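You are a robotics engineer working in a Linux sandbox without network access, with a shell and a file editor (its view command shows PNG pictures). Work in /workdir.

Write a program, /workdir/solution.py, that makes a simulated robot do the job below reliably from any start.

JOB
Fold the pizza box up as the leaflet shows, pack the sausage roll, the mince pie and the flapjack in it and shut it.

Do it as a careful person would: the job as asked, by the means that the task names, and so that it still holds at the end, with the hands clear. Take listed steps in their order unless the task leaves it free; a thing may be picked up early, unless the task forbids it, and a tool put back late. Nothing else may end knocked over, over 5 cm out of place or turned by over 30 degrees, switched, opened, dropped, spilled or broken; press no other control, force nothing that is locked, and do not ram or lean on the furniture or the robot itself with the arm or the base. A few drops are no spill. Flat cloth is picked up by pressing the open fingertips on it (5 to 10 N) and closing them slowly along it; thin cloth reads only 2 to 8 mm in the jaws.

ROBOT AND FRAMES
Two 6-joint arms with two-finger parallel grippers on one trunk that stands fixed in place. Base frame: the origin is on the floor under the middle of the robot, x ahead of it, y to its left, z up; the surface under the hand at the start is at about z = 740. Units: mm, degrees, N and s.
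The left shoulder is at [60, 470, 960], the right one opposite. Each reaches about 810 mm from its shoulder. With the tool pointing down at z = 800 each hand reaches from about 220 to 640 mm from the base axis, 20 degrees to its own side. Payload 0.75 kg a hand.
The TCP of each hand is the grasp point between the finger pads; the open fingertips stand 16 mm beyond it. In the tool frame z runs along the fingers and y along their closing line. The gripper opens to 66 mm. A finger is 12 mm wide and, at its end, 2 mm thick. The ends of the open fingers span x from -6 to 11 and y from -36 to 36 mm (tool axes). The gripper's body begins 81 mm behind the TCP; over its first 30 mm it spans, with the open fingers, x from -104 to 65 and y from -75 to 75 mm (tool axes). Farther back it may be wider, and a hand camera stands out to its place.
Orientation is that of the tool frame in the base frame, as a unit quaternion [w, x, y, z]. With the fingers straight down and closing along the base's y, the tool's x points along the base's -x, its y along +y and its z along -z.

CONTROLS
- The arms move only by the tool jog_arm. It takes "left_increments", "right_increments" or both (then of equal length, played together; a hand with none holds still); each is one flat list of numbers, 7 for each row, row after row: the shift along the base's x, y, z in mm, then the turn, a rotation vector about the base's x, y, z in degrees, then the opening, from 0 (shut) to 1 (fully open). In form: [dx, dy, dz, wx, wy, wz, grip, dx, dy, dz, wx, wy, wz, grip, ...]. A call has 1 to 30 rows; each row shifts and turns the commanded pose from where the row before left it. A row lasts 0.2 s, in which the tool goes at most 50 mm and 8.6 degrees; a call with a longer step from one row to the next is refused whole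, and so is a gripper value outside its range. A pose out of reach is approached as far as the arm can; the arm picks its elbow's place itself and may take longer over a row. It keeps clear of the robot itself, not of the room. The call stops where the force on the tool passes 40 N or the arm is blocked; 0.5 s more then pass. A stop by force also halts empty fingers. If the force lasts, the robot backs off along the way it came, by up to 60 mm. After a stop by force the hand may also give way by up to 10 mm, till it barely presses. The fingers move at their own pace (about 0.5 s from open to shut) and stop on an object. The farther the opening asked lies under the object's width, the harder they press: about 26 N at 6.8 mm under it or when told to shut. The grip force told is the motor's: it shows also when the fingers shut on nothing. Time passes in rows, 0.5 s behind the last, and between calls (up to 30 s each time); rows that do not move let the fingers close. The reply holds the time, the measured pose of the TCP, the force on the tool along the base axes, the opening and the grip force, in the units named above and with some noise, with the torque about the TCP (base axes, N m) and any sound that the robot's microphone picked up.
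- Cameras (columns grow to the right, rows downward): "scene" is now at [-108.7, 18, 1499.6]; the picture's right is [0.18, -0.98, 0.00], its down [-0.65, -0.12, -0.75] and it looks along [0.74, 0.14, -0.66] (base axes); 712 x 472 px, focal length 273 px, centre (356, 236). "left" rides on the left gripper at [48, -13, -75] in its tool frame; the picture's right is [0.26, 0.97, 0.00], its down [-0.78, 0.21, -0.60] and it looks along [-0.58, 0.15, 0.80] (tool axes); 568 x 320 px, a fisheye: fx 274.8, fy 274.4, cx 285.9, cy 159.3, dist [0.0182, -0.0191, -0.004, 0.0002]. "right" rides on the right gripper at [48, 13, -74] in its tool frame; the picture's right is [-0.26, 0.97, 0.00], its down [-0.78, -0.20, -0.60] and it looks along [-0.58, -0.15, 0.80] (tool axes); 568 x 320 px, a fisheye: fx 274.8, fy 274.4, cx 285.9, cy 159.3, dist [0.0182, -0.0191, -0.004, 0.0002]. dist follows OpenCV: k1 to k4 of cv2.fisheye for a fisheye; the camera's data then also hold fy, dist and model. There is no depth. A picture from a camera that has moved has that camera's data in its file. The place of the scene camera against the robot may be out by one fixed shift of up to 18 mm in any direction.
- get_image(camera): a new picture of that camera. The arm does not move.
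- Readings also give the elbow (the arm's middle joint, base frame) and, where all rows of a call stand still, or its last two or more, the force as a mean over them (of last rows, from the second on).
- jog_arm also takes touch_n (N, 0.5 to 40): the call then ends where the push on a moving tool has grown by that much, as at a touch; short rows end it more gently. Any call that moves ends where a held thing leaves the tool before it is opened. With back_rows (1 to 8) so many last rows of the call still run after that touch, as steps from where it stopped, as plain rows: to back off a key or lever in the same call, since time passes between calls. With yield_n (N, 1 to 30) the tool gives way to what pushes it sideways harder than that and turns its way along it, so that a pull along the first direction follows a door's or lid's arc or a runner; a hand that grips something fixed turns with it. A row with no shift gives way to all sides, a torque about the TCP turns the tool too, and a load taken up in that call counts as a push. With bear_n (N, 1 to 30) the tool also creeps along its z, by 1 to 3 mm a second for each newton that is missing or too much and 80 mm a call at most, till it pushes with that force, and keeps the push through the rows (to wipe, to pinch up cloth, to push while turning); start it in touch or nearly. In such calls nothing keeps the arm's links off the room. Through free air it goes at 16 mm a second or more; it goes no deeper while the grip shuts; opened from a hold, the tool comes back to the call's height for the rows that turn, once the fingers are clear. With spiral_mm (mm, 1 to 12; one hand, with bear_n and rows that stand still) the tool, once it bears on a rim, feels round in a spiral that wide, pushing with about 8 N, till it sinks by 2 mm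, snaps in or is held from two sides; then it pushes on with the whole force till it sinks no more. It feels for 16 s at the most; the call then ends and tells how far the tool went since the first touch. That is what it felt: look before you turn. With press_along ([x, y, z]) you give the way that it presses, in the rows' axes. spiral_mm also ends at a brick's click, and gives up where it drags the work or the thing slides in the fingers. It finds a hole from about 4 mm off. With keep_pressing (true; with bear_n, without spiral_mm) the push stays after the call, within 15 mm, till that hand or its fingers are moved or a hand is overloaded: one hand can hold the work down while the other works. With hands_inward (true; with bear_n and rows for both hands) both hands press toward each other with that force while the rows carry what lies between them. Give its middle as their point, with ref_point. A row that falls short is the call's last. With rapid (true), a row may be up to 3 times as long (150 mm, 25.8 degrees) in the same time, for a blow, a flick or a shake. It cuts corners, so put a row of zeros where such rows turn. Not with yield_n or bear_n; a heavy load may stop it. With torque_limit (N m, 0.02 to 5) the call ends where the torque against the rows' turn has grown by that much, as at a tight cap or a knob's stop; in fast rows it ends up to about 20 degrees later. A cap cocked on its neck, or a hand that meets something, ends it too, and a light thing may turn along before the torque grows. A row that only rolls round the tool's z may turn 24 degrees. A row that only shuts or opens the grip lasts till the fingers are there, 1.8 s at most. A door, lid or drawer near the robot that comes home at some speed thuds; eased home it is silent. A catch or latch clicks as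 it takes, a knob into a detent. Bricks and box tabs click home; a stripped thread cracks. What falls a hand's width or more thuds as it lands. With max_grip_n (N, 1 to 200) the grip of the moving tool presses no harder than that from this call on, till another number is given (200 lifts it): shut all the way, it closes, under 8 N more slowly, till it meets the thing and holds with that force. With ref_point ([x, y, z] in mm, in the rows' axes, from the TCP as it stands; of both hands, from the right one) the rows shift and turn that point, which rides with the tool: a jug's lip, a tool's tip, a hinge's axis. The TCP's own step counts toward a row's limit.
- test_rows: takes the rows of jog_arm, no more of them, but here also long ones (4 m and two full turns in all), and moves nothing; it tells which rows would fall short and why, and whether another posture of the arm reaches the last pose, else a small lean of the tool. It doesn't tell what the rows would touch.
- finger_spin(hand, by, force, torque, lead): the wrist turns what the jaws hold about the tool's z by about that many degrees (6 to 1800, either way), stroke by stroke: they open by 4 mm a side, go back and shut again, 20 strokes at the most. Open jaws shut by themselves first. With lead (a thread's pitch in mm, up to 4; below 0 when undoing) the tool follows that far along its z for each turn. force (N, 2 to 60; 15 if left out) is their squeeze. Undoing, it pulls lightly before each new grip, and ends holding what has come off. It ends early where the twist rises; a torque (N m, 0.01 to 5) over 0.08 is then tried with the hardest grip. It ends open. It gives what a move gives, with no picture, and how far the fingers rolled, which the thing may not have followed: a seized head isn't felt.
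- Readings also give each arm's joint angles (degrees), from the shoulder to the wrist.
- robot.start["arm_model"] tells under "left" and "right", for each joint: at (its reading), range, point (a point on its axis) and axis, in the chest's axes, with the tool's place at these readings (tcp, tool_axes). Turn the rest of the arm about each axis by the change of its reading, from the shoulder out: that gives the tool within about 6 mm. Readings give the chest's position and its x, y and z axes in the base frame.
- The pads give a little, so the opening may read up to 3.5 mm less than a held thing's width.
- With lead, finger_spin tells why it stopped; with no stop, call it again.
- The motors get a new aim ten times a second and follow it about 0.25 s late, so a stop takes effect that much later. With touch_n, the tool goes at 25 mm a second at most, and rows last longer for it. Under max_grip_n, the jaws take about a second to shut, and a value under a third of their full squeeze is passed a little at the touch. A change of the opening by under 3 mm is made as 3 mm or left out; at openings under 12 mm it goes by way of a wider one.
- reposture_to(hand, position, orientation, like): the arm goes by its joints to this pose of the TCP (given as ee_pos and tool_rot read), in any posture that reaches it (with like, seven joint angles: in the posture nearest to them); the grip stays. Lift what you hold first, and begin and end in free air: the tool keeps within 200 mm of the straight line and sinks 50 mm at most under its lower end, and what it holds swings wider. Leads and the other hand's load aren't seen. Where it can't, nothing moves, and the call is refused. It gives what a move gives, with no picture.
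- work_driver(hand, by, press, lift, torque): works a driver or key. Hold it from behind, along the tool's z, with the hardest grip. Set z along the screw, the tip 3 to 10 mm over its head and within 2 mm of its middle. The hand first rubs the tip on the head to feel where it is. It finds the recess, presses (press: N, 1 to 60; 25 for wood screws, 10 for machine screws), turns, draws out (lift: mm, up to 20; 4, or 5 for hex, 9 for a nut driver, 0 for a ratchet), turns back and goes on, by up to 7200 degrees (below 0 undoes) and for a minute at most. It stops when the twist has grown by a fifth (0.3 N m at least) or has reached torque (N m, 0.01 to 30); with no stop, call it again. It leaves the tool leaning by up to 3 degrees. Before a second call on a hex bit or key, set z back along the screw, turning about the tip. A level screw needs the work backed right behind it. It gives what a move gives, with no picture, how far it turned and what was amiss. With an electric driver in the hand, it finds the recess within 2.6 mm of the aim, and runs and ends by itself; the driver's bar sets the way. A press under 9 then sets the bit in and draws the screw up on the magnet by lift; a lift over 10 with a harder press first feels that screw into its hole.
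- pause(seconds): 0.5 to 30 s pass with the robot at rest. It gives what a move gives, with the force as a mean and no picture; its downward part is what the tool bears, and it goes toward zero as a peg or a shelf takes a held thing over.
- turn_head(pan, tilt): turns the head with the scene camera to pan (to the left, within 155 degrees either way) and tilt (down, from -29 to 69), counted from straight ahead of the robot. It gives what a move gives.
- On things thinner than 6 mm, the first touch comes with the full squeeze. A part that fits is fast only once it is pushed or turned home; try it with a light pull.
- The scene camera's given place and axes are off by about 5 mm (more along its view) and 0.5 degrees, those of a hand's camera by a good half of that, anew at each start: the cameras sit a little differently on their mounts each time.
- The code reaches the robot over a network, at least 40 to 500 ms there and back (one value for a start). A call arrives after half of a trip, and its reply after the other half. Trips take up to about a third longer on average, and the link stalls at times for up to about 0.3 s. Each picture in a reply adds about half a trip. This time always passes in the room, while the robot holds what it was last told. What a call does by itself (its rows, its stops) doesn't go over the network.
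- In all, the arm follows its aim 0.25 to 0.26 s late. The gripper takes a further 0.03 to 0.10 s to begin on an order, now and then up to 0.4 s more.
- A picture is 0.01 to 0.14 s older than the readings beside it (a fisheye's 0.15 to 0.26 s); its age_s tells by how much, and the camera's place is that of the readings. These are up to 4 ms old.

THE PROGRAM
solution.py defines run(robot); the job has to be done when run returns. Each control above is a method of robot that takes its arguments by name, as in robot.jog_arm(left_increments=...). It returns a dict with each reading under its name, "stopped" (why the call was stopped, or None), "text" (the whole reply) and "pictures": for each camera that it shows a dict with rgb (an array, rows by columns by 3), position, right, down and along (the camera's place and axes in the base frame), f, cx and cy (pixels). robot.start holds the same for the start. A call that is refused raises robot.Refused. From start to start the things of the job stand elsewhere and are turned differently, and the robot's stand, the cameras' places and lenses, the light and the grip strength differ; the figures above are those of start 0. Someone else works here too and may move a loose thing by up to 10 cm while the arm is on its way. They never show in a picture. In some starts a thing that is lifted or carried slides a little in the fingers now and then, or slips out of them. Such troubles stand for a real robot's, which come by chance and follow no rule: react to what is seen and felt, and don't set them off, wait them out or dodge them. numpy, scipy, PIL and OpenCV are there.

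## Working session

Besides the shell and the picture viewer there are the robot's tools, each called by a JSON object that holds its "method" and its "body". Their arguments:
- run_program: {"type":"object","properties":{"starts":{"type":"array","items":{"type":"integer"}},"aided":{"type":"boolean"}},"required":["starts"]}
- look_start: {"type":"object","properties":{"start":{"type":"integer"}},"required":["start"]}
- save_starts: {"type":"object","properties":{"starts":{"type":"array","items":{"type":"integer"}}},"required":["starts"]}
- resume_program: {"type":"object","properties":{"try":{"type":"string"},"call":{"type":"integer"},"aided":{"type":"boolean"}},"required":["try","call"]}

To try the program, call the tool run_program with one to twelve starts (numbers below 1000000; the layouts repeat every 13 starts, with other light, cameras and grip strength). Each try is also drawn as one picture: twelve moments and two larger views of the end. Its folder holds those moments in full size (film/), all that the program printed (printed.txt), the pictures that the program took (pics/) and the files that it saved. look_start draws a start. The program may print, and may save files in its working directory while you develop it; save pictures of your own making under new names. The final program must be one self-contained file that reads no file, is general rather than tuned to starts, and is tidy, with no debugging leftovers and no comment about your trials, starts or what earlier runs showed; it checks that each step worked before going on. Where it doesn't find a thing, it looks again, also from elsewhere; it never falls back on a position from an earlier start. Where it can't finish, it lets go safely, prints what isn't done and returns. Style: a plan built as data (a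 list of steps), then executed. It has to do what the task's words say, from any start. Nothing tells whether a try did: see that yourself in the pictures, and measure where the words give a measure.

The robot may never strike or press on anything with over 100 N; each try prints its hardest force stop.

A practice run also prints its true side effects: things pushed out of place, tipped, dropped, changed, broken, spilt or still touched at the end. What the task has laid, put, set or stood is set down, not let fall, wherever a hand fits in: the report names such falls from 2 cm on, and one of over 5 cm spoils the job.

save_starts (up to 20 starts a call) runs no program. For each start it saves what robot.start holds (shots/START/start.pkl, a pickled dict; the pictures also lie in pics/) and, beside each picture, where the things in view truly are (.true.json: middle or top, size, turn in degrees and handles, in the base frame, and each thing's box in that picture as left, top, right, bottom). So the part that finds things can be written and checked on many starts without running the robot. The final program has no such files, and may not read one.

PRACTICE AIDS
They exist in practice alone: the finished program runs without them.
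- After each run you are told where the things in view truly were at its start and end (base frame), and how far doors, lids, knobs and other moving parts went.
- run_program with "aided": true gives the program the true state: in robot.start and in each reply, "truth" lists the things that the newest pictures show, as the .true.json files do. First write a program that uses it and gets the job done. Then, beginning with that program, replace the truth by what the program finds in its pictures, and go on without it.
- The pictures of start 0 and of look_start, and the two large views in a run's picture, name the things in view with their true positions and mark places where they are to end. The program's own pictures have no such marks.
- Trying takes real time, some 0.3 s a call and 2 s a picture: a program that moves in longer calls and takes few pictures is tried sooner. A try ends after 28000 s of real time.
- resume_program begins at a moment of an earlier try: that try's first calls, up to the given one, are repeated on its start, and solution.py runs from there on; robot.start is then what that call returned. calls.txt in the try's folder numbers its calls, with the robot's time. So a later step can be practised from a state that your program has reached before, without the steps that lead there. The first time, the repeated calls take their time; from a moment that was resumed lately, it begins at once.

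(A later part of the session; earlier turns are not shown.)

```bash
cd /workdir; cat dev/prim.py
```

```text
def drag(b,h,u,v,R,d):
    b.land(h,(u,v,6),R,20,12);d=vec(*d,0)
    b.go(**{h:[P(F=unit(d)*6-12*Z,n=2),P(vec(u,v,6)+d,n=6),P(F=(0,0,-12),n=2),P(F=O,n=2),P(vec(u,v,80)+d)]});b.refresh()
def share(b,h,out):
    F=vec(*b.last[h+'_force']);T=vec(*b.last[h+'_ft_torque'])-np.cross(.016*b.arm[h].true()[1][:,2],F)
    return -T@np.cross(b.B@out,Z)/(.033*max(F[2],10))
def low(R): return 6*abs(R[2,0])
def crack(b,h,edge,out,R0,N=16,top=35):
    "edge: point on the flap's edge; out: outward direction; R: level tool with the closing line along out"
    ax=np.cross(out,Z);r=-4.5;mid=vec(*edge)-out*28+Z*(2.5+low(R0))
    b.land(h,mid,rot(ax,r)@R0,66,12);b.go(**{h:P(F=(0,0,-22),n=2)});sh=[share(b,h,out)]
    while sh[-1]<.6 and r<3:
        r+=.7;b.go(**{h:P(R=rot(ax,r)@R0)});sh.append(share(b,h,out))
    R=rot(ax,r)@R0;print('level',r,np.round(sh,1))
    b.go(**{h:[P(mid-out*3,w=40,F=(0,0,-24)),P(n=4)]},max_grip_n=N,tag='pinch')
    w=b.last[h+'_width'];piv=mid-out*33
    b.go(**{h:[P(piv+rot(ax,a)@out*w/2,rot(ax,a)@R) for a in range(5,top+1,5)]},tag='roll')
    b.go(**{h:[P(w=66,F=(0,0,-8),n=2),P(F=O,n=2),P(mid+out*10+60*Z,R)]},max_grip_n=200);print(b.angles());b.refresh()
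def side(b,s,holds=1):
    h='right';v=-45;out=s*X;name='left side' if s>0 else 'right side'
    for _ in range(3):
        if b.now(name)<8: crack(b,h,(s*126.4,v,0),out,tool(90,10 if s<0 else 25))
    b.land('left',(-s*20,55,6),tool(-80,40),20,20)
    nrm=lambda a:-out*cs(a)[1]+Z*cs(a)[0];R=tool(90,15 if s<0 else 30,18*s)
    def arc(a,r,f=0): return P(at(out*(81.4+r*cs(a)[0])+vec(0,v,1.5+r*cs(a)[1])-2*nrm(a),R,out),R,66,f*nrm(a))
    T=lambda r,z:at(out*(81.4+r)+vec(0,v,z+low(R)),R,out)
    print('dz',b.land(h,T(54,0),R,66,5))
    b.go(right=[P(F=O),P(T(54,4),n=2),P(T(44,4),n=2),P(T(31,5),n=2)],tag='under')
    A=np.arange(17,151,7);f=lambda a:min(1,(a-10)/35)*8
    b.go(right=[arc(a,30,f(a)) for a in A],left=[P(F=(s*f(a)*cs(a)[1]*.8,0,-20)) for a in A],tag='crease')
    for _ in range(holds): b.call('pause',seconds=30);print(b.angles())
    A=np.arange(140,50,-10);g=lambda a:max(0,7-(150-a)/9)
    b.go(right=[arc(a,30,g(a)) for a in A]+[arc(55,40),arc(75,110)],left=[P(F=(s*g(a)*cs(a)[1]*.8,0,-20)) for a in A]+[P(F=O,n=2),P((0,120,110))]);print('   back',b.angles());b.refresh()
def home(b):
    b.sync('right',(-20,-200,180),tool(80,10));b.sync('left',(0,200,180),tool(-80,30))
def check(b,h,tip,R):
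    "print the joint solution for a box-frame pose"
    Rw=b.B@R;q=ik(h,b.c+b.B@vec(*tip)-16*Rw[:,2],Rw);return q
def sweep(b,h,p,out,R,L,hold_h,hold_tip,hold_R,top=150,holds=1,r=None,F=8,start=17,tag='crease'):
    "p: point of the hinge; L: width of the flap"
    p=vec(*p);r=r or L-15
    b.land(hold_h,hold_tip,hold_R,20,20)
    nrm=lambda a:-out*cs(a)[1]+Z*cs(a)[0]
    def arc(a,r,f=0): return P(at(p+r*(out*cs(a)[0]+Z*cs(a)[1])+1.5*Z-2*nrm(a),R,out),R,66,f*nrm(a))
    T=lambda r,z:at(p+out*r+Z*(z+low(R)),R,out)
    b.land(h,T(L+9,0),R,66,5)
    b.go(**{h:[P(F=O),P(T(L+9,4),n=2),P(T(L-1,4),n=2),P(T(r+1,5),n=2)]},tag='under')
    A=np.arange(start,top+1,7);f=lambda a:min(1,(a-10)/35)*F
    b.go(**{h:[arc(a,r,f(a)) for a in A],hold_h:[P(F=out*f(a)*cs(a)[1]*.8-20*Z) for a in A]},tag=tag)
    for _ in range(holds): b.call('pause',seconds=30)
    print(b.angles())
    A=np.arange(top-10,50,-10);g=lambda a:max(0,(F-1)*(1-(top-a)/63))
    b.go(**{h:[arc(a,r,g(a)) for a in A]+[arc(55,L-5),arc(75,110)],hold_h:[P(F=out*g(a)*cs(a)[1]*.8-20*Z) for a in A]+[P(F=O,n=2),P(vec(*hold_tip)+100*Z-hold_R[:,2]*30)]});print('   back',b.angles());b.refresh()
def tilt(b,hg,tip,R,hp,ptip,Rp,p,out,top=45,F=3):
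    tip=vec(*tip);p=vec(*p)+1.5*Z;k=np.cross(out,Z)
    b.go(**{hg:[P(tip+70*Z,R,44,O),P(tip,n=3)]})
    if hp: b.land(hp,ptip,Rp,4,22)
    b.go(**{hg:[P(w=0),P(n=3)]},tag='grip')
    wp=lambda a,f:P(p+rot(k,-a)@(tip-p),rot(k,-a)@R,0,rot(k,-a)@Z*f)
    b.go(**{hg:[wp(a,F*min(1,a/15)) for a in range(5,top+1,5)]},tag='tilt')
    b.go(**{hg:[wp(a,0) for a in range(top-5,-1,-5)]+[P(w=44),P(n=2),P(tip+80*Z)]})
    if hp: b.go(**{hp:[P(F=O,n=2),P(vec(*ptip)+100*Z-Rp[:,2]*30)]})
    print('   back',b.angles());b.refresh()
def other(h): return 'left' if h=='right' else 'right'
def hold(b,h,u,v,F=20):
    R=tool(-80,40) if h=='left' else tool(80,35)
    b.land(h,(u,v,6),R,20,F);b.held=(h,vec(u,v,6),R)
def unhold(b):
    h,tip,R=b.held;b.go(**{h:[P(F=O,n=2),P(tip+100*Z-R[:,2]*40)]})
def ear(b,s,e,holds=1,N=20):
    "s: side (+1 far), e: end (+1 front)"
    h='left' if e>0 else 'right';R=tool(-90*e,19);inn=-s*X;out=e*Y;p0=vec(s*82.5,e*83.2,0)
    def W(p,q,z=20,f=O,w=66): return P(at(p0+inn*p+out*q+z*Z,R,inn,w),R,w,f)
    b.go(**{h:[W(-28,28,75),W(-28,28)]},tag='beside')
    b.go(**{h:[W(0,28,f=inn*2),W(18,24,f=inn*1.5-out)]},step=12,tag='60')
    b.go(**{h:[W(30,10,f=-out*2),W(32,-10,f=-out*2),W(33,-27,f=-out-inn)]},step=12,tag='140')
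    b.go(**{h:[P(w=0,F=O),P(n=4)]},max_grip_n=N,tag='pinch')
    for _ in range(holds): b.call('pause',seconds=30)
    b.go(**{h:[P(w=66),P(n=2),W(33,-27,85)]},max_grip_n=200,tag='off')
def ear(b,s,e,holds=1,N=20):
    "s: side (+1 far), e: end (+1 front)"
    h='left' if e>0 else 'right';R=tool(-90*e,22);R1=tool(-90*e,22,-15*s*e);inn=-s*X;out=e*Y;p0=vec(s*82.5,e*83.2,0);r=42 if e>0 else 38
    def W(p,q,z=14,f=O,w=66): return P(at(p0+inn*p+out*q+z*Z,R,inn,w),R,w,f)
    def V(p,q,z=10,f=O,w=40): return P(at(p0+inn*p+out*q+z*Z,R1,-inn,w),R1,w,f)
    def arc(a,f):
        c,sn=cs(a);k=2+5*abs(sn);return V(r*sn-k*c,r*c+k*sn,f=(inn*c-out*sn)*f)
    b.go(**{h:[V(-24,r,75),V(-24,r)]},tag='beside')
    b.go(**{h:[arc(a,2) for a in range(-10,61,10)]},step=12,tag='60')
    b.go(**{h:[arc(a,2) for a in range(70,126,11)]},step=12,tag='125')
    b.go(**{h:[arc(a,0) for a in (100,80,60)]+[V(30,55),V(30,55,65),W(34,58,65),W(34,58)]},tag='again')
    b.go(**{h:[W(34,25,f=-out),W(34,0,f=-out*2),W(34,-24,f=-out-inn)]},step=12,tag='140')
    b.go(**{h:[P(w=0,F=O),P(n=4)]},max_grip_n=N,tag='pinch')
    for _ in range(holds): b.call('pause',seconds=30)
    b.go(**{h:[P(w=66),P(n=2),W(34,-14),W(34,10,85)]},max_grip_n=200,tag='off')
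def ear(b,s,e,holds=1,top=122):
    "s: side (+1 far), e: end (+1 front)"
    h='left' if e>0 else 'right';R1=tool(-90*e,25 if s<0 else 32,-12*s*e);inn=-s*X;out=e*Y;p0=vec(s*82.5,e*83.2,0);r=42 if e>0 else 38
    def V(p,q,z=10,f=O,w=40): return P(at(p0+inn*p+out*q+z*Z,R1,-inn,w),R1,w,f)
    def arc(a,f):
        c,sn=cs(a);k=2+5*abs(sn);return V(r*sn-k*c,r*c+k*sn,f=(inn*c-out*sn)*f)
    b.go(**{h:[V(-24,r+10,62),V(-24,r)]+[arc(a,2) for a in list(range(-10,111,10))+[top]]},step=20,tag='ear')
    for _ in range(holds): b.call('pause',seconds=30)
    b.go(**{h:[arc(a,0) for a in (100,80,60)]+[V(30,55),V(30,55,62),V(-25,-15,62),V(-25,-15,30),V(-8,-15,30),V(2,-15,30,inn*1.5),P(n=2)]},step=20,tag='tap')
    b.go(**{h:[V(-20,-15,30),V(-20,5,70)]},tag='off')
def front1(b):
    tilt(b,'right',(-82,-45,20),tool(90,30),'left',(0,84,5),tool(-70,30),(0,86.6,0),Y,40)
    h='left';R=tool(0,10,-18);p=vec(0,86.6,0);out=Y;r=80;L=95
    hold(b,'right',0,-30)
    nrm=lambda a:-out*cs(a)[1]+Z*cs(a)[0]
    def arc(a,r,f=0): return P(at(p+r*(out*cs(a)[0]+Z*cs(a)[1])+1.5*Z-2*nrm(a),R,out),R,66,f*nrm(a))
    b.go(left=[P(arc(0,L+15).tip+70*Z,R,66),arc(4,L+15),arc(6,r+4)],tag='under')
    b.go(left=[arc(a,r,min(3,a/15)) for a in range(10,96,5)],tag='up')
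    b.go(left=[arc(a,r) for a in (80,65,50,40)]+[arc(40,L+15),arc(60,L+40)],tag='off')
def front2(b):
    def A(v,z,roll,w,f=O):
        R=tool(0,10,roll);return P(at((0,v,z),R,-Y,w),R,w,f)
    def E(a,f=0): c,s=cs(a);return A(86.6+95*c+5,1.5+95*s-15,-25,50,vec(0,-s,c)*f)
    def C(c,roll,w,f=7):
        co,si=cs(c);hc,hs=cs(c/2);return A(86.6-6.6*hs-28*si+2.5*co,46.6+6.6*hc+28*co+2.5*si,roll,w,-f*vec(0,co,si))
    b.go(left=[A(185,110,-25,50),A(175,50,-25,50)]+[E(a,2.5) for a in range(45,91,5)],tag='90')
    b.go(left=[C(c,-25,50,min(7,3+c/8)) for c in range(0,46,9)],tag='c45')
    b.go(left=[C(c,-25,46) for c in range(54,91,9)],tag='c90');b.pic('right')
    b.go(left=[C(100,-20,44),C(110,-12,42),C(120,-5,38),C(130,0,34,4)],tag='c130')
    b.go(left=[P((0,83.3,22),tool(0,10),0,O,n=4),P(n=3)],tag='pinch');b.pic('right')
    b.go(left=[P(w=44),P(n=2),P((0,90,110))],tag='off')
def front2(b,fw,c0):
    def G(fw,c,roll,w,f=O,r=28,back=0):
        d=lambda a:vec(0,*cs(a));H=vec(0,86.6,1.5)+45.1*d(fw)+6.6*d(fw+c*.6);n=d(fw+c-90)
        tip=H+r*d(fw+c)+2.5*n if fw+c>=96 else H+43*d(fw+c)+vec(0,5,-15)
        R=tool(0,10,roll);return P(at(tip+back*n,R,-Y,w),R,w,-f*n if np.isscalar(f) else f)
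    s=G(fw,c0,-25,50,back=20)
    b.go(left=[P(s.tip+50*Z,s.R,50),s]+[G(a,c0,-25,50,2.5) for a in np.linspace(fw,90,9)],tag='90')
    b.go(left=[G(90,c,-25,50-c/22,min(7,3+c/8)) for c in np.arange(c0,95,9)],tag='c90')
    b.go(left=[G(90,100,-20,44,7),G(90,110,-12,42,7),G(90,120,-5,38,7),G(90,130,0,36,(0,0,-8))],tag='c130')
    b.go(left=[P((0,76,18),tool(0,10),30,(0,0,-8),n=3),P((0,78,14),w=26,F=(0,0,-5),n=3)],tag='low')
    b.go(left=[P((0,80,12),tool(0,10),0,O,n=4),P(n=3)],tag='pinch')
    b.go(left=P(n=10),tag='wait')
    for r in (-5,-10,-15,0,8,0): b.go(left=[P(R=tool(0,10,r),n=3)],tag='roll%d'%r)
    b.pic('right')
    b.go(left=[P(w=44,F=O),P(n=2),P((0,85,110))],tag='off')
def hold(b,h,u,v,F=20,lean=None,w=20):
    R=tool(-80,lean or 40) if h=='left' else tool(80,lean or 35)
    b.land(h,(u,v,6),R,w,F);b.held=(h,vec(u,v,6),R)
def dd(a): c,s=cs(a);return vec(0,-c,s)
def nn(a): c,s=cs(a);return vec(0,s,c)
BACK=vec(0,-86.6,1.5)
def frame(z,y): return np.c_[np.cross(y,z),y,z]
def raise_lid(b,holds=1):
    R=tool(0,10,25);out=-Y
    def arc(a,r,f=0): return P(at(BACK+r*dd(a)-2*nn(a),R,out),R,66,f*nn(a))
    a0=b.now('back wall')
    if a0<7: raise SystemExit('lid not up')
    b.go(right=[P(arc(0,265).tip+90*Z,R,66),arc(a0-6,265),arc(a0-5,236)],tag='under')
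    b.go(right=[arc(a,222,1) for a in range(15,96,5)],tag='up')
    for _ in range(holds): b.call('pause',seconds=30)
    b.go(right=[arc(a,222) for a in (85,75,65,55,45,35)]+[arc(35,275),arc(50,290)],tag='off')
def wing_pose(s,bw,psi,phi,g=15,along=120,r=22):
    H=BACK+45.1*dd(bw);e=s*X*cs(phi)[0]+nn(psi)*cs(phi)[1];m=-s*X*cs(phi)[1]+nn(psi)*cs(phi)[0]
    z=-cs(g)[0]*dd(psi)-cs(g)[1]*e;R=frame(z,m)
    if R[:,0]@e>0: R=frame(z,-m)
    return H+along*dd(psi)+s*77*X+r*e,R
def wing(b,s,top=110,holds=0):
    bw=b.now('back wall');psi=bw+b.now('lid');W=lambda phi,w,back=0:(lambda p,R:P(p-back*R[:,2],R,w,O))(*wing_pose(s,bw,psi,phi))
    b.go(right=[W(60,66,80),W(40,66,60),W(40,66)],tag='at');b.go(right=[P(w=0),P(n=2)],tag='grip')
    b.go(right=[W(a,0) for a in range(50,top+1,10)],tag='turn')
    for _ in range(holds): b.call('pause',seconds=30)
    b.go(right=[W(a,0) for a in (top-15,top-30,60)]+[P(w=40),P(n=2),W(60,40,70)],tag='off')
def flap_pose(bw,psi,phi,lean=20,r=14):
    return BACK+45.1*dd(bw)+162.3*dd(psi)+r*dd(psi+phi),tool(0,lean,90-psi-phi)
def flap(b,top=110,holds=0):
    bw=b.now('back wall');psi=bw+b.now('lid');W=lambda phi,w,back=0,low=0:(lambda p,R:P(p-back*R[:,2],R,w,O))(*flap_pose(bw-low,psi-low,phi))
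    b.go(right=[W(0,66,60),W(0,66)],tag='at');b.go(right=[P(w=0),P(n=2)],tag='grip')
    b.go(right=[W(a,0,0,a/8) for a in range(10,top+1,10)],tag='turn')
    for _ in range(holds): b.call('pause',seconds=30)
    b.go(right=[W(a,0) for a in (top-25,60)]+[P(w=40),P(n=2),W(60,40,70)],tag='off')
FRONT=vec(0,83.3,14);RF=tool(0,10)
def grip_front(b):
    b.go(left=[P(FRONT+70*Z,RF,40,O),P(FRONT),P(w=0),P(n=2),P(F=(0,0,-10),n=2)],tag='front')
def free_front(b): b.go(left=[P(F=O),P(w=40),P(n=2),P(FRONT+90*Z)])
def raise_lid(b,holds=1):
    R=tool(0,10,25);out=-Y;p=vec(0,88,0)
    def arc(a,r,f=0): return P(at(BACK+r*dd(a)-2*nn(a),R,out),R,66,f*nn(a))
    Q=lambda a:P(p+rot(X,-a)@(FRONT-p),rot(X,-a)@RF,0,(0,0,-3),n=3)
    b.go(left=Q(12),right=[P(arc(0,280).tip+100*Z,R,66)],tag='tipped')
    b.go(right=[arc(7,275),arc(8,238)],tag='under')
    b.go(left=[Q(0),P(F=(0,0,-10))],right=[arc(8,232,0),P(n=3)],tag='lowered')
    b.go(right=[arc(a,222,1) for a in range(15,96,5)],tag='up')
    for _ in range(holds): b.call('pause',seconds=30)
    b.go(right=[arc(a,222) for a in (85,75,65,55,45,35)]+[arc(35,275),arc(50,290)],tag='off')
def ear(b,s,e,holds=1,top=130,F=3):
    "s: side (+1 far), e: end (+1 front)"
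    h='left' if e>0 else 'right';R1=tool(-90*e,25 if s<0 else 32,-12*s*e);inn=-s*X;out=e*Y;p0=vec(s*82.5,e*83.2,0);r=42 if e>0 else 38
    def V(p,q,z=10,f=O,w=40): return P(at(p0+inn*p+out*q+z*Z,R1,-inn,w),R1,w,f)
    def arc(a,f):
        c,sn=cs(a);k=2+5*abs(sn);return V(r*sn-k*c,r*c+k*sn,f=(inn*c-out*sn)*f)
    b.go(**{h:[V(-24,r+10,62),V(-24,r)]+[arc(a,2) for a in range(-10,111,10)]+[arc(top,F)]},step=20,tag='ear')
    for _ in range(holds): b.call('pause',seconds=30);print('    ',b.angles())
    b.go(**{h:[arc(a,0) for a in (110,100,90,80,70)]+[V(35,45),V(35,55,62)]},step=20,tag='off')
    if e>0: b.go(**{h:[V(-25,-25,62),V(-25,-25,30),V(-8,-25,30),V(2,-25,30,inn*1.5),P(n=2),V(-15,-25,30),V(-15,-25,70)]},step=20,tag='tap')
def ear(b,s,e,holds=1,top=130,F=3):
    "s: side (+1 far), e: end (+1 front)"
    h='left' if e>0 else 'right';R1=tool(-90*e,25 if s<0 else 32,-12*s*e);inn=-s*X;out=e*Y;p0=vec(s*82.5,e*83.2,0);r=42 if e>0 else 38
    def V(p,q,z=10,f=O,w=40,n=1): return P(at(p0+inn*p+out*q+z*Z,R1,-inn,w),R1,w,f,n)
    def arc(a,f):
        c,sn=cs(a);k=2+5*abs(sn);return V(r*sn-k*c,r*c+k*sn,f=(inn*c-out*sn)*f)
    b.go(**{h:[V(-28,r+10,66),P(n=2),V(-28,r,n=3)]},tag='beside')
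    b.go(**{h:[arc(a,2) for a in range(-10,111,10)]+[arc(top,F)]},step=20,tag='ear')
    for _ in range(holds): b.call('pause',seconds=30);print('    ',b.angles())
    b.go(**{h:[arc(a,0) for a in (110,100,90,80,70)]+[V(35,45),V(35,55,62)]},step=20,tag='off')
    if e>0: b.go(**{h:[V(-25,-25,62),V(-25,-25,30),V(-8,-25,30),V(2,-25,30,inn*1.5),P(n=2),V(-15,-25,30),V(-15,-25,70)]},step=20,tag='tap')
def carry(b,to):
    "move the tray by its front wall, held in the left hand"
    d=b.B.T@(vec(*to,740)-b.c)
    b.go(left=[P(F=O),P(FRONT+d,b.B.T@RF,n=6),P(n=2)],tag='carried');b.refresh();b.go(left=P(FRONT,RF,F=(0,0,-10),n=3))
LID=vec(0,-86.6,46.6)
def lid_axes(e): c,s=cs(e);return vec(0,c,s),vec(0,-s,c)
def wing_hold(s,e,w,kappa,F=O,u=45,L=115,rho=38,lift=0):
    d,o=lid_axes(e);y=s*X*cs(rho)[0]-o*cs(rho)[1];z=(-o*cs(rho)[0]-s*X*cs(rho)[1])*cs(kappa)[0]-d*cs(kappa)[1]
    R=frame(z,y)
    if R[:,0]@d*s>0: R=frame(z,-y)
    return P(LID+L*d+(1.5+lift)*o+s*u*X+y*w/2,R,w,F)
def carry(b,to,th=0):
    "move the tray by its front wall, held in the left hand"
    d=b.B.T@(vec(*to,740)-b.c);t=th-b.th
    b.go(left=[P(F=O)]+[P(d*k+rot(Z,t*k)@FRONT,rot(Z,t*k)@RF) for k in np.arange(1,11)/10]+[P(n=2)],tag='carried');b.refresh();b.go(left=P(FRONT,RF,F=(0,0,-10),n=3))
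def raise_lid(b):
    p=vec(0,88,0);T=lambda a,x:p+rot(X,-a)@(x-p)
    Q=lambda a,n=3:P(T(a,FRONT),rot(X,-a)@RF,0,(0,0,-3),n=n)
    def G(psi,phi,w,back=0,up=0,pull=0):
        t,R=flap_pose(psi,psi,phi,10,16);return P(t-back*R[:,2]+up*Z,R,w,pull*dd(psi))
    b.go(left=Q(10),right=G(0,35,66,60,70),tag='tipped')
    b.go(right=[G(0,35,66,60,15),P(n=2),G(0,35,66,0,40),P(n=2)],tag='at')
    b.go(right=[P(w=0),P(n=2)],tag='grip')
    b.go(left=Q(0,6),right=P(G(0,35,0,0,5).tip,n=6),tag='lowered')
    R=tool(-90,30)
    b.go(left=[P(F=O,w=40),P(n=2),P(FRONT+80*Z),P((0,-110,90),R,66),P(n=2),P((0,-150,10),n=4)],tag='behind')
    b.go(left=[P((0,-74,9),F=(0,4,0),n=8),P((0,-74,6),F=(0,4,-20),n=4)],right=[P(F=(0,-4,0),n=8),P(F=O,n=4)],tag='pulled')
    b.go(right=[G(a,np.interp(a,(0,30,90),(35,15,0)),0,pull=min(3,a/5)) for a in range(4,69,4)],tag='68')
    b.go(left=[P(F=O,n=3),P(vec(0,-74,6)-70*R[:,2],n=5)],right=G(68,5,0,pull=-2),tag='out')
    hold_in(b,0,12,20,32)
    b.go(right=[G(a,0,0,pull=3) for a in range(72,97,4)],tag='96')
    b.go(right=[G(a,5,0) for a in range(88,47,-8)]+[P(w=66),P(n=2),G(48,5,66,70)],tag='off')
def wing(b,s,top=115,holds=0):
    bw=b.now('back wall');psi=bw+b.now('lid');W=lambda phi,w,back=0:(lambda p,R:P(p-back*R[:,2],R,w,O))(*wing_pose(s,bw,psi,phi,22))
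    b.go(right=[W(60,66,90),W(40,66,60),P(n=2),W(40,66)],tag='at');b.go(right=[P(w=0),P(n=2)],tag='grip')
    b.go(right=[W(a,0) for a in np.linspace(50,top,8)],tag='turn')
    for _ in range(holds): b.call('pause',seconds=30)
    b.go(right=[W(a,0) for a in (top-15,top-30,60)]+[P(w=40),P(n=2),W(60,40,80)],tag='off')
def close_lid(b):
    K=lambda e:np.interp(e,(25,60,90,135),(15,22,35,60))
    push=lambda e,f:-lid_axes(e)[1]*f
    e0=180-lid_state(b)[1]
    H=lambda e,F=O,lift=0:wing_hold(1,e,66,K(e),F,lift=lift)
    s=H(e0,lift=50);b.go(right=[P(s.tip+120*Z,s.R,66),s,P(n=2)],tag='behind')
    b.go(right=[H(e,push(e,2)-Z*np.interp(e,(68,100),(1.5,0))) for e in np.arange(e0,67,-6)],tag='68')
    free_front(b)
    N=lambda e,w,F=O,lift=0:wing_hold(-1,e,w,K(e)+15,F,lift=lift)
    s=N(68,66,lift=30);b.go(left=[P((-60,90,220)),P(s.tip+40*Z-30*X,s.R,66),s,P(n=2),N(68,66)],tag='beside')
    Fw=lambda s,e,f:push(e,1.2)-Z*.5-s*X*f
    both=lambda e,w,f:(N(e,w,Fw(-1,e,f)),wing_hold(1,e,w,K(e),Fw(1,e,f)))
    def run(seq,tag): l,r=zip(*[both(*x) for x in seq]);b.go(left=list(l),right=list(r),tag=tag)
    run([(62,w,(66-w)/28*5) for w in np.linspace(64,38,7)]+[(62,38,5)]*2,'squeeze');b.pic('scene')
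    run([(e,38,5) for e in range(59,40,-3)],'41')
    run([(e,38,5) for e in range(38,25,-3)],'26')
    run([(26,w,(66-w)/28*5) for w in np.linspace(40,66,5)],'open');b.pic('scene')
    b.go(left=N(26,66,lift=60),right=wing_hold(1,26,66,K(26),lift=60),tag='free')
    b.call('pause',seconds=3);print(b.angles())
def hold_in(b,u,v,F=22,lean=12):
    R=tool(-90,lean);b.go(left=P((u,v,90),R,44,O));dz=b.land('left',(u,v,5),R,44,F);b.held=('left',vec(u,v,5),R);print('hold dz %.1f'%dz)
def unhold(b):
    h,tip,R=b.held;b.go(**{h:[P(F=O,n=2),P(tip+70*Z-R[:,2]*30)]})
def raise_lid(b):
    R=tool(0,10,25);out=-Y;p=vec(0,88,0)
    def arc(a,r,f=0): return P(at(BACK+r*dd(a)-2*nn(a),R,out),R,66,f*nn(a))
    Q=lambda a:P(p+rot(X,-a)@(FRONT-p),rot(X,-a)@RF,0,(0,0,-3),n=3)
    b.go(left=Q(12),right=[P(arc(0,280).tip+100*Z,R,66)],tag='tipped')
    b.go(right=[arc(7,275),arc(8,222)],tag='under')
    b.go(left=[Q(0),P(F=(0,0,-15))],right=[arc(8,218,0),P(n=3)],tag='lowered')
    b.go(right=[arc(a,np.interp(a,(15,95),(218,222)),1) for a in range(15,96,5)],tag='up')
    b.go(right=[arc(a,222) for a in (85,75,65,55,45,35)]+[arc(35,285),arc(40,300)],tag='off')
def wall_up(b,holds=1):
    bw,l=33,12
    def T(bw,l,L,f=0,back=0):
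        psi=bw+l;return P(BACK+45.1*dd(bw)+L*dd(psi)-(3+back)*nn(psi),tool(0,10,np.clip(133-psi,42,85)),0,f*nn(psi))
    b.go(right=[P(T(bw,l,230,0,60).tip,tool(0,10,60),0),T(bw,l,200,0,35),T(bw,l,115,0,25)],tag='behind')
    b.go(right=[T(45,20,105,1),T(55,32,95,1.5)],tag='mid')
    b.go(right=[T(65,30,60,2.5),T(78,25,25,4),T(88,15,0,6),P((0,-89,38),F=(0,9,0),n=3)],left=[P(F=(0,-1,-15),n=2),P(F=(0,-4,-15),n=4)],step=15,tag='wall')
    for _ in range(holds): b.call('pause',seconds=30)
    b.go(right=[T(85,15,10,3),T(72,15,50,1),T(60,15,95),T(47,12,115,0,25),T(47,12,200,0,35),P(T(47,12,240,0,50).tip,tool(0,10,50))],left=P(F=(0,0,-12),n=4),tag='off')

def lid_state(b):
    "back wall and lid angles from where the flap or the wings are"
    t=b.truth;n=t['pizza box']['t'];f=lambda k:t.get('pizza box '+k,{}).get('t')==n
    if f('back wall') and f('lid'): return b.now('back wall'),b.now('lid')
    for k in ('lid','back wall'):
        if not f(k): print('   stale',k)
    return b.now('back wall'),b.now('lid')
def lid_state(b):
    "back wall angle and lid direction from whatever the truth lists"
    for cam in ('right','scene','left'):
        r=b.call('get_image',camera=cam);t={x['name'][10:]:x for x in r['truth']};L=lambda p:b.B.T@(vec(*p)-b.c)
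        bw=t['back wall']['now'] if 'back wall' in t else None
        if bw is None and 'lid' in t: p=L(t['lid']['pivot'])-BACK;bw=np.degrees(np.arctan2(p[2],-p[1]))
        if 'lid' in t and bw is not None: return bw,bw+t['lid']['now']
        if 'lid flap' in t:
            p=L(t['lid flap']['pivot'])-BACK;r=np.hypot(p[1],p[2]);a=np.degrees(np.arctan2(p[2],-p[1]))
            if bw is None: bw=b.now('back wall')
            p=p-45.1*dd(bw);return bw,np.degrees(np.arctan2(p[2],-p[1]))
    print('   stale lid');return b.now('back wall'),b.now('back wall')+b.now('lid')
def wing(b,s,top=115,holds=0):
    bw,psi=lid_state(b);W=lambda phi,w,back=0:(lambda p,R:P(p-back*R[:,2],R,w,O))(*wing_pose(s,bw,psi,phi,22))
    b.go(right=[W(60,66,90),W(40,66,60),P(n=2),W(40,66)]);b.go(right=[P(w=0),P(n=2)],tag='grip %.0f %.0f'%(bw,psi))
    b.go(right=[W(a,0) for a in np.linspace(50,top,8)],tag='turn')
    for _ in range(holds): b.call('pause',seconds=30)
    b.go(right=[W(a,0) for a in (top-15,top-30,60)]+[P(w=40),P(n=2),W(60,40,80)],tag='off')
def flap(b,top=110,holds=0):
    bw,psi=lid_state(b);W=lambda phi,w,back=0,low=0:(lambda p,R:P(p-back*R[:,2],R,w,O))(*flap_pose(bw-low,psi-low,phi))
    b.go(right=[W(0,66,60),W(0,66)]);b.go(right=[P(w=0),P(n=2)],tag='grip %.0f %.0f'%(bw,psi))
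    b.go(right=[W(a,0,0,a/8*(psi-30)/15) for a in range(10,top+1,10)],tag='turn')
    for _ in range(holds): b.call('pause',seconds=30)
    b.go(right=[W(top-25,0,0,psi-40),W(60,0,0,5)]+[P(w=40),P(n=2),W(60,40,70)],tag='off')
def lid_state(b):
    "back wall angle and lid direction from whatever the truth lists"
    l=b.now('lid') if 'pizza box lid' in b.truth else 2
    for cam in ('right','scene','left'):
        r=b.call('get_image',camera=cam);t={x['name'][10:]:x for x in r['truth']};L=lambda p:b.B.T@(vec(*p)-b.c)-BACK
        if 'lid' in t:
            p=L(t['lid']['pivot']);l=t['lid']['now'];q=L(t['lid']['centre']);a=np.degrees(np.arctan2(q[2],-q[1]))-l*.64;return a,a+l
        if 'lid flap' in t:
            p=L(t['lid flap']['pivot']);a=np.degrees(np.arctan2(p[2],-p[1]))-l*.78;return a,a+l
    raise SystemExit('no lid')
def restart(b,left=(0,100,150),RL=tool(0,10),right=(0,-330,260),RR=tool(0,10)):
    b.go(left=[P(w=44),P(n=2),P(b.tip('left')[0]+90*Z)]);b.refresh();b.sync('left',left,RL);b.sync('right',right,RR);b.refresh()
def wing_pose(s,bw,psi,phi,g=15,along=120,r=22,flip=False):
    H=BACK+45.1*dd(bw);e=s*X*cs(phi)[0]+nn(psi)*cs(phi)[1];m=-s*X*cs(phi)[1]+nn(psi)*cs(phi)[0]
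    z=-cs(g)[0]*dd(psi)-cs(g)[1]*e;R=frame(z,m)
    if (R[:,0]@e>0)!=flip: R=frame(z,-m)
    return H+along*dd(psi)+s*77*X+r*e,R
def wing_hold(s,e,w,kappa,F=O,u=45,L=120,rho=32,lift=0,bw=82):
    d,o=lid_axes(e);y=s*X*cs(rho)[0]-o*cs(rho)[1];z=(-o*cs(rho)[0]-s*X*cs(rho)[1])*cs(kappa)[0]-d*cs(kappa)[1]
    R=frame(z,y)
    if R[:,0]@d*s>0: R=frame(z,-y)
    return P(BACK+45.1*dd(bw)+L*d+(1.5+lift)*o+s*u*X+y*w/2,R,w,F)
def jp(b,h,wp,start=None):
    "waypoints of a straight line in joint space"
    a=b.arm[h];W=lambda t,R:(b.c+b.B@vec(*t)-16*(b.B@R)[:,2],b.B@R)
    q0=ik(h,*W(*(b.aim(h) if start is None else (start.tip,start.R))));q1=ik(h,*W(wp.tip,wp.R));n=int(np.abs(q1-q0).max()/5)+1;out=[]
    for k in np.arange(1,n+1)/n:
        p,R=fk(h,q0+(q1-q0)*k);out.append(P(b.B.T@(p+16*R[:,2]-b.c),b.B.T@R,wp.w,O))
    return out
def wing(b,s,top=115,holds=0):
    bw,psi=lid_state(b);W=lambda phi,w,back=0:(lambda p,R:P(p-back*R[:,2],R,w,O))(*wing_pose(s,bw,psi,phi,12,flip=True))
    b.go(right=jp(b,'right',W(60,66,120))+[W(40,66,70),P(n=2),W(40,66)]);b.go(right=[P(w=0),P(n=2)],tag='grip %.0f %.0f'%(bw,psi))
    b.go(right=[W(a,0) for a in np.linspace(50,top,8)],tag='turn')
    b.go(right=[W(a,0) for a in (top-15,top-30,60)]+[P(w=40),P(n=2),W(60,40,120)],tag='off')
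def flap(b,top=115):
    bw,psi=lid_state(b);W=lambda phi,w,back=0,low=0:(lambda p,R:P(p-back*R[:,2],R,w,O))(*flap_pose(bw-low,psi-low,phi,5))
    b.go(right=jp(b,'right',W(0,66,90))+[P(n=2),W(0,66)]);b.go(right=[P(w=0),P(n=2)],tag='grip %.0f %.0f'%(bw,psi))
    b.go(right=[W(a,0,0,a/top*(psi-30)) for a in np.linspace(10,top,12)],tag='turn')
    b.go(right=[W(top-25,0,0,psi-32),W(60,0,0,3)]+[P(w=40),P(n=2),W(60,40,70)],tag='off')
def flap_hold(e,w,F=O,L=133,rho=45,lift=0,bw=88):
    d,o=lid_axes(e);y=d*cs(rho)[0]-o*cs(rho)[1]
    return P(BACK+45.1*dd(bw)+L*d+(1.5+lift)*o+y*w/2,tool(0,-5,e-rho),w,F)
def close_lid(b):
    push=lambda e,f:-lid_axes(e)[1]*f
    bw0,psi=lid_state(b);e0=180-psi;BW=lambda e:np.interp(e,(25,55,e0),(86,80,bw0))
    def H(e,w=66,F=O,lift=0): return wing_hold(1,e,w,e-np.interp(e,(70,150),(40,68)),F,rho=np.interp(e,(70,130),(32,0)),lift=lift,bw=BW(e),L=122)
    def N(e,w,F=O,lift=0): return wing_hold(-1,e,w,e-8,F,lift=lift,bw=BW(e),L=122)
    s=H(e0,lift=35);t=P(s.tip+110*dd(psi),s.R,66)
    b.go(right=jp(b,'right',t)+[s,P(n=2)],tag='behind')
    b.go(right=[H(e,66,push(e,1.5)-Z*np.interp(e,(68,100),(1.5,0))) for e in np.linspace(e0,68,14)],tag='68');print(lid_state(b))
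    b.go(left=[P(F=O),P(w=40),P(n=2),P(FRONT+50*Z),P(FRONT+vec(-30,50,150))]);b.refresh()
    s=N(68,66,lift=15);t=P(s.tip+40*Z-30*X,s.R,66);b.go(left=jp(b,'left',t)+[s,P(n=2),N(68,66)],tag='beside')
    Fw=lambda s,e,f:push(e,1)-Z*.5-s*X*f
    def run(seq,tag): b.go(left=[N(e,w,Fw(-1,e,f)) for e,w,f in seq],right=[H(e,w,Fw(1,e,f)) for e,w,f in seq],tag=tag)
    run([(62,66,0)]+[(62,w,(66-w)/30*6) for w in np.linspace(64,36,7)]+[(62,36,6)]*2,'squeeze');b.pic('scene');print(lid_state(b))
    run([(e,36,6) for e in range(59,40,-3)],'41');print(lid_state(b))
    run([(e,36,6) for e in range(38,22,-3)],'23')
    run([(23,w,(66-w)/30*6) for w in np.linspace(40,66,5)],'open');b.pic('scene');print(lid_state(b))
    print('MARK',b.n)
    b.go(left=N(23,66,lift=70));b.refresh()
    t=flap_hold(23,66,lift=60);b.go(left=jp(b,'left',t)+[P(n=2),flap_hold(23,66,n=3) if 0 else flap_hold(23,66),flap_hold(21,66,push(21,1.5))],tag='front')
    R=tool(0,10,35);t=P((0,-125,110),R,0,O)
    b.go(right=[H(23,66,lift=50),P(H(23,66,lift=50).tip+vec(0,-70,20))]);b.go(right=jp(b,'right',t)+[P((0,-115,35)),P(n=2),P((0,-91,35),n=3)],tag='back')
    K=np.linspace(0,1,8)[1:]
    b.go(left=[flap_hold(21,66-35*k,push(21,1.5)-7*k*lid_axes(21)[0]) for k in K]+[P(n=2)],right=[P(F=(0,7*k,0)) for k in K],tag='flap')
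    b.go(left=[flap_hold(e,31,push(e,3)-7*lid_axes(e)[0]) for e in (18,15,12,9,8,8)],tag='in');b.pic('scene')
    b.go(left=[flap_hold(8,31,push(8,4)-7*(1-k)*lid_axes(8)[0],rho=45-45*k) for k in K],right=[P(F=(0,7*(1-k),0)) for k in K],tag='level')
    b.go(left=[flap_hold(e,31,push(e,f),rho=0) for e,f in ((5,5),(2,7),(0,10),(0,12),(0,12))],tag='home')
    b.go(left=[P(F=O,n=2),flap_hold(0,31,rho=0,lift=90)],right=P((0,-150,90)),tag='free')
    for _ in range(2): b.call('pause',seconds=5);print(b.angles(),lid_state(b))
```

```bash
cd /workdir; sed -n '/^def exp/,$p' solution.py; cat dev/mk.sh; cat dev/dry.py; cat runs/045*/printed.txt | cut -c1-220 | head -70; ls runs | tail -5
```

```text
def exp(b):
    restart(b);grip_front(b);b.refresh()
    wall_up(b);b.refresh()
    wing(b,1);wing(b,-1);flap(b);b.refresh()
    b.go(right=jp(b,'right',P((0,-400,300),tool(60,30),66)));carry(b,(345,-22));b.refresh()
    print('MARK',b.n,b.c,b.th,lid_state(b))
    close_lid(b)
#!/bin/bash
cat /workdir/dev/core.py /workdir/dev/prim.py - > /workdir/solution.py
"kinematic dry run of solution.py: python3 dev/dry.py x y"
import sys,pickle,glob,numpy as np
src=open('/workdir/solution.py').read();G={};exec(src,G);globals().update(G)
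class Fake:
    def __init__(s):
        s.q={'left':vec(40,20,100,0,60,40),'right':vec(20,10,120,0,60,20)};s.w={h:66 for h in HANDS};s.cmd={h:fk(h,s.q[h]) for h in HANDS};s.start=s.read();s.n=0
    def read(s):
        r={'stopped':None,'text':'','truth':[{'name':'pizza box','centre':[float(sys.argv[1]),float(sys.argv[2]),741],'yaw':180}],'pictures':{c:{} for c in('scene','left','right')}}
        for h in HANDS:
            p,R=fk(h,s.q[h]);x=Rot.from_matrix(R).as_quat()
            r.update({h+'_ee_pos':p,h+'_tool_rot':[x[3],*x[:3]],h+'_joint angles':np.insert(s.q[h],2,0),h+'_width':s.w[h],h+'_force':[0,0,0],h+'_grasp_force':0})
        return r
    def move(s,h,p,R):
        q=ik(h,p,R,s.q[h]);s.cmd[h]=(p,R)
        if q is None: print('   !! unreachable',h,p);return
        t=p+16*R[:,2];pts=[t+R@vec(x,y,-k) for x,y,k in [(0,75,97),(0,-75,97),(-104,0,97),(65,0,97),(0,40,200),(0,-40,200),(40,0,200),(-40,0,200)]]
        deck=min(max(x[0]-188,x[2]-833) for x in pts);tab=min(x[2]-740 for x in pts);m=min((q-QLO).min(),(QHI-q).min())
        if abs(q-s.q[h]).max()>30 or q[4]<8 or m<3 or deck<10 or tab<10: s.warn.append('%s q%s deck %.0f table %.0f'%(h,q.round(),deck,tab))
        s.q[h]=q
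    def jog_arm(s,**k):
        s.warn=[]
        for h in HANDS:
            for r in np.reshape(k.get(h+'_increments',[]),(-1,7)):
                if np.linalg.norm(r[:3])>50 or np.linalg.norm(r[3:6])>8.6: s.warn.append('long row %s'%r)
                s.move(h,s.cmd[h][0]+r[:3],from_rotvec(r[3:6])@s.cmd[h][1]);s.w[h]=r[6]*66
        if s.warn: print('   !!',len(s.warn),s.warn[0],'|',s.warn[-1])
        return s.read()
    def reposture_to(s,hand,position,orientation,**k):
        s.q[hand]=ik(hand,vec(*position),q2R(orientation));s.cmd[hand]=(vec(*position),q2R(orientation));return s.read()
    def __getattr__(s,n): return lambda **k:s.read()
old=G['carry']
def carry2(b,to,th=0):
    sys.argv[1:3]=to;old(b,to,th)
G['carry']=carry2;G['lid_state']=lambda b:(float(sys.argv[3]),float(sys.argv[3])+3);G['Bot'].show=lambda s,h,tag='':print(tag,h[0],end='; ');G['Bot'].save=lambda s:0;G['Bot'].now=lambda s,n:30
G['run'](Fake())
#4 front l [ 0.5 81.8 13.8] e [ 0.5 -1.5 -0.2] F [ 2 -2 13] w 8.4 33.1 box 0,3,2 +0° t0 bw=28 lbe=93 lf=1 rbe=101
#5 behind r [  -0.9 -229.7   85.9] e [-0.9 -4.2 -1.7] F [-6 -7  7] w 0.0 25.4 box 2,4,1 +1° t0 bw=17 llw=1 l=-2
#6 mid r [  15.9 -127.9  153.7] e [15.9 -7.5 20.6] F [-2 -9  6] w 0.0 25.5 box 11,14,1 +3° t0 llw=1 l=48 lf=2
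  #7 stopped in row 3 (right hand): the force on the tool passed its limit at 45 N (the readings are from after the stop); the commanded pose is now the measured one
#7 wall l [ 9.2 92.3 13.5] e [0. 0. 0.] F [0 1 1] w 8.4 33.2 box 11,14,2 +2° t0 llw=1 l=66 lf=4 rbe=101
#7 wall r [  11.4 -107.2  156.1] e [0. 0. 0.] F [1 1 4] w 9.6 0.0 box 11,14,2 +2° t0 llw=1 l=66 lf=4 rbe=101
  #9 stopped in row 3 (right hand): the force on the tool passed its limit at 52 N (the readings are from after the stop); the commanded pose is now the measured one
#9 off l [ 16.6 102.6  13.7] e [0. 0. 0.] F [-1  4  0] w 8.4 32.9 box 19,24,2 +2° t0 llw=1 l=48 lf=47
#9 off r [  26.5 -108.1  146.9] e [0. 0. 0.] F [ 5  4 -3] w 0.0 0.2 box 19,24,2 +2° t0 llw=1 l=48 lf=47
#13 grip 6 55 r [  92.6 -191.   114.3] e [-1.2 -1.6  1.8] F [1 0 3] w 0.0 25.7 box -0,-2,2 +1° t0 lbe=93 llw=1 l=29 lf=32
#14 turn r [  66.8 -186.4  119.1] e [-1.  -1.7  3.2] F [11  7 -2] w 0.0 25.8 box -0,-2,2 +1° t0 lbe=93 llw=1 l=29 lf=32
#15 off r [  99.9 -239.6  227.5] e [-0.6 -3.8  3.9] F [ 1  0 -5] w 39.9 0.1 box -0,-2,2 +1° t0 lbe=93 llw=1 lf=32 rbe=101
#18 grip 11 40 r [ -95.1 -215.3   99.7] e [-1.3 -2.   1.2] F [-3 -2  1] w 2.4 33.5 box -1,-3,2 +1° t0 l=30 lf=32 rbe=101 rlw=37
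#19 turn r [ -70.4 -211.9  105.1] e [-2.7 -2.3  2.2] F [-5 -3  2] w 1.8 32.7 box -3,-4,2 -1° t0 l=32 lf=13 rbe=101 rlw=112
#20 off r [-102.  -287.9  195.4] e [-1.5 -2.   0.9] F [ 1  2 -5] w 39.9 0.1 box -2,-4,2 +0° t0 lbe=93 lf=23 rbe=101 rlw=56
#23 grip 3 35 r [  -1.9 -278.7  105.4] e [-1.9 -2.9  0.1] F [-5 -2  2] w 1.8 33.1 box -1,-3,2 +0° t0 llw=1 l=28 lf=3 rlw=56
#24 turn r [  -1.7 -263.5   91.6] e [-1.7 -2.8  2.7] F [ -9 -12   4] w 1.8 33.0 box 1,-1,2 +1° t0 llw=1 l=30 lf=114 rlw=56
#25 off r [  -7.8 -257.9  183.1] e [-1.7 -1.2  2.5] F [ 2  0 -4] w 39.9 0.0 box -0,-2,2 +1° t0 l=29 lf=57 rlw=56
#27 carried l [-53.5  -5.4  13.6] e [ 0.9 -1.4 -0.4] F [-4  7  6] w 8.4 32.6 box -57,-84,1 -4° t0 bw=3 lbe=93 lf=57 rbe=101
MARK 28 [348. -18. 740.] 0.2864693488417416 (np.float64(3.1583776728736197), np.float64(32.458377672873624))
#31 behind r [  76.2 -255.4   39.5] e [-1.8 -1.3  0.8] F [-5 -1  4] w 65.7 0.1 box -1,1,2 +0° t0 lbe=93 llw=1 l=29 lf=57 rbe=101
#32 68 r [ 70.2 -44.3 149.4] e [-2.8 -2.2 -1.4] F [-10  -7   1] w 65.7 0.2 box -1,1,2 +0° t0 lbe=93 llw=1 l=64 lf=57 rlw=56
(np.float64(67.36252355230965), np.float64(131.36252355230965))
#35 beside l [-77.6 -43.5 149.7] e [-4.6 -1.4 -1.1] F [ -1 -17   0] w 66.0 0.1 box 0,0,1 +0° t0 bw=39 lbe=93 llw=1 l=45 lf=49 rbe=101 rlw=56
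EXIT UNREACHABLE right [406.1  10.1 887.4]
041_start4
042_start4
043_start4
044_start4
045_start4
```

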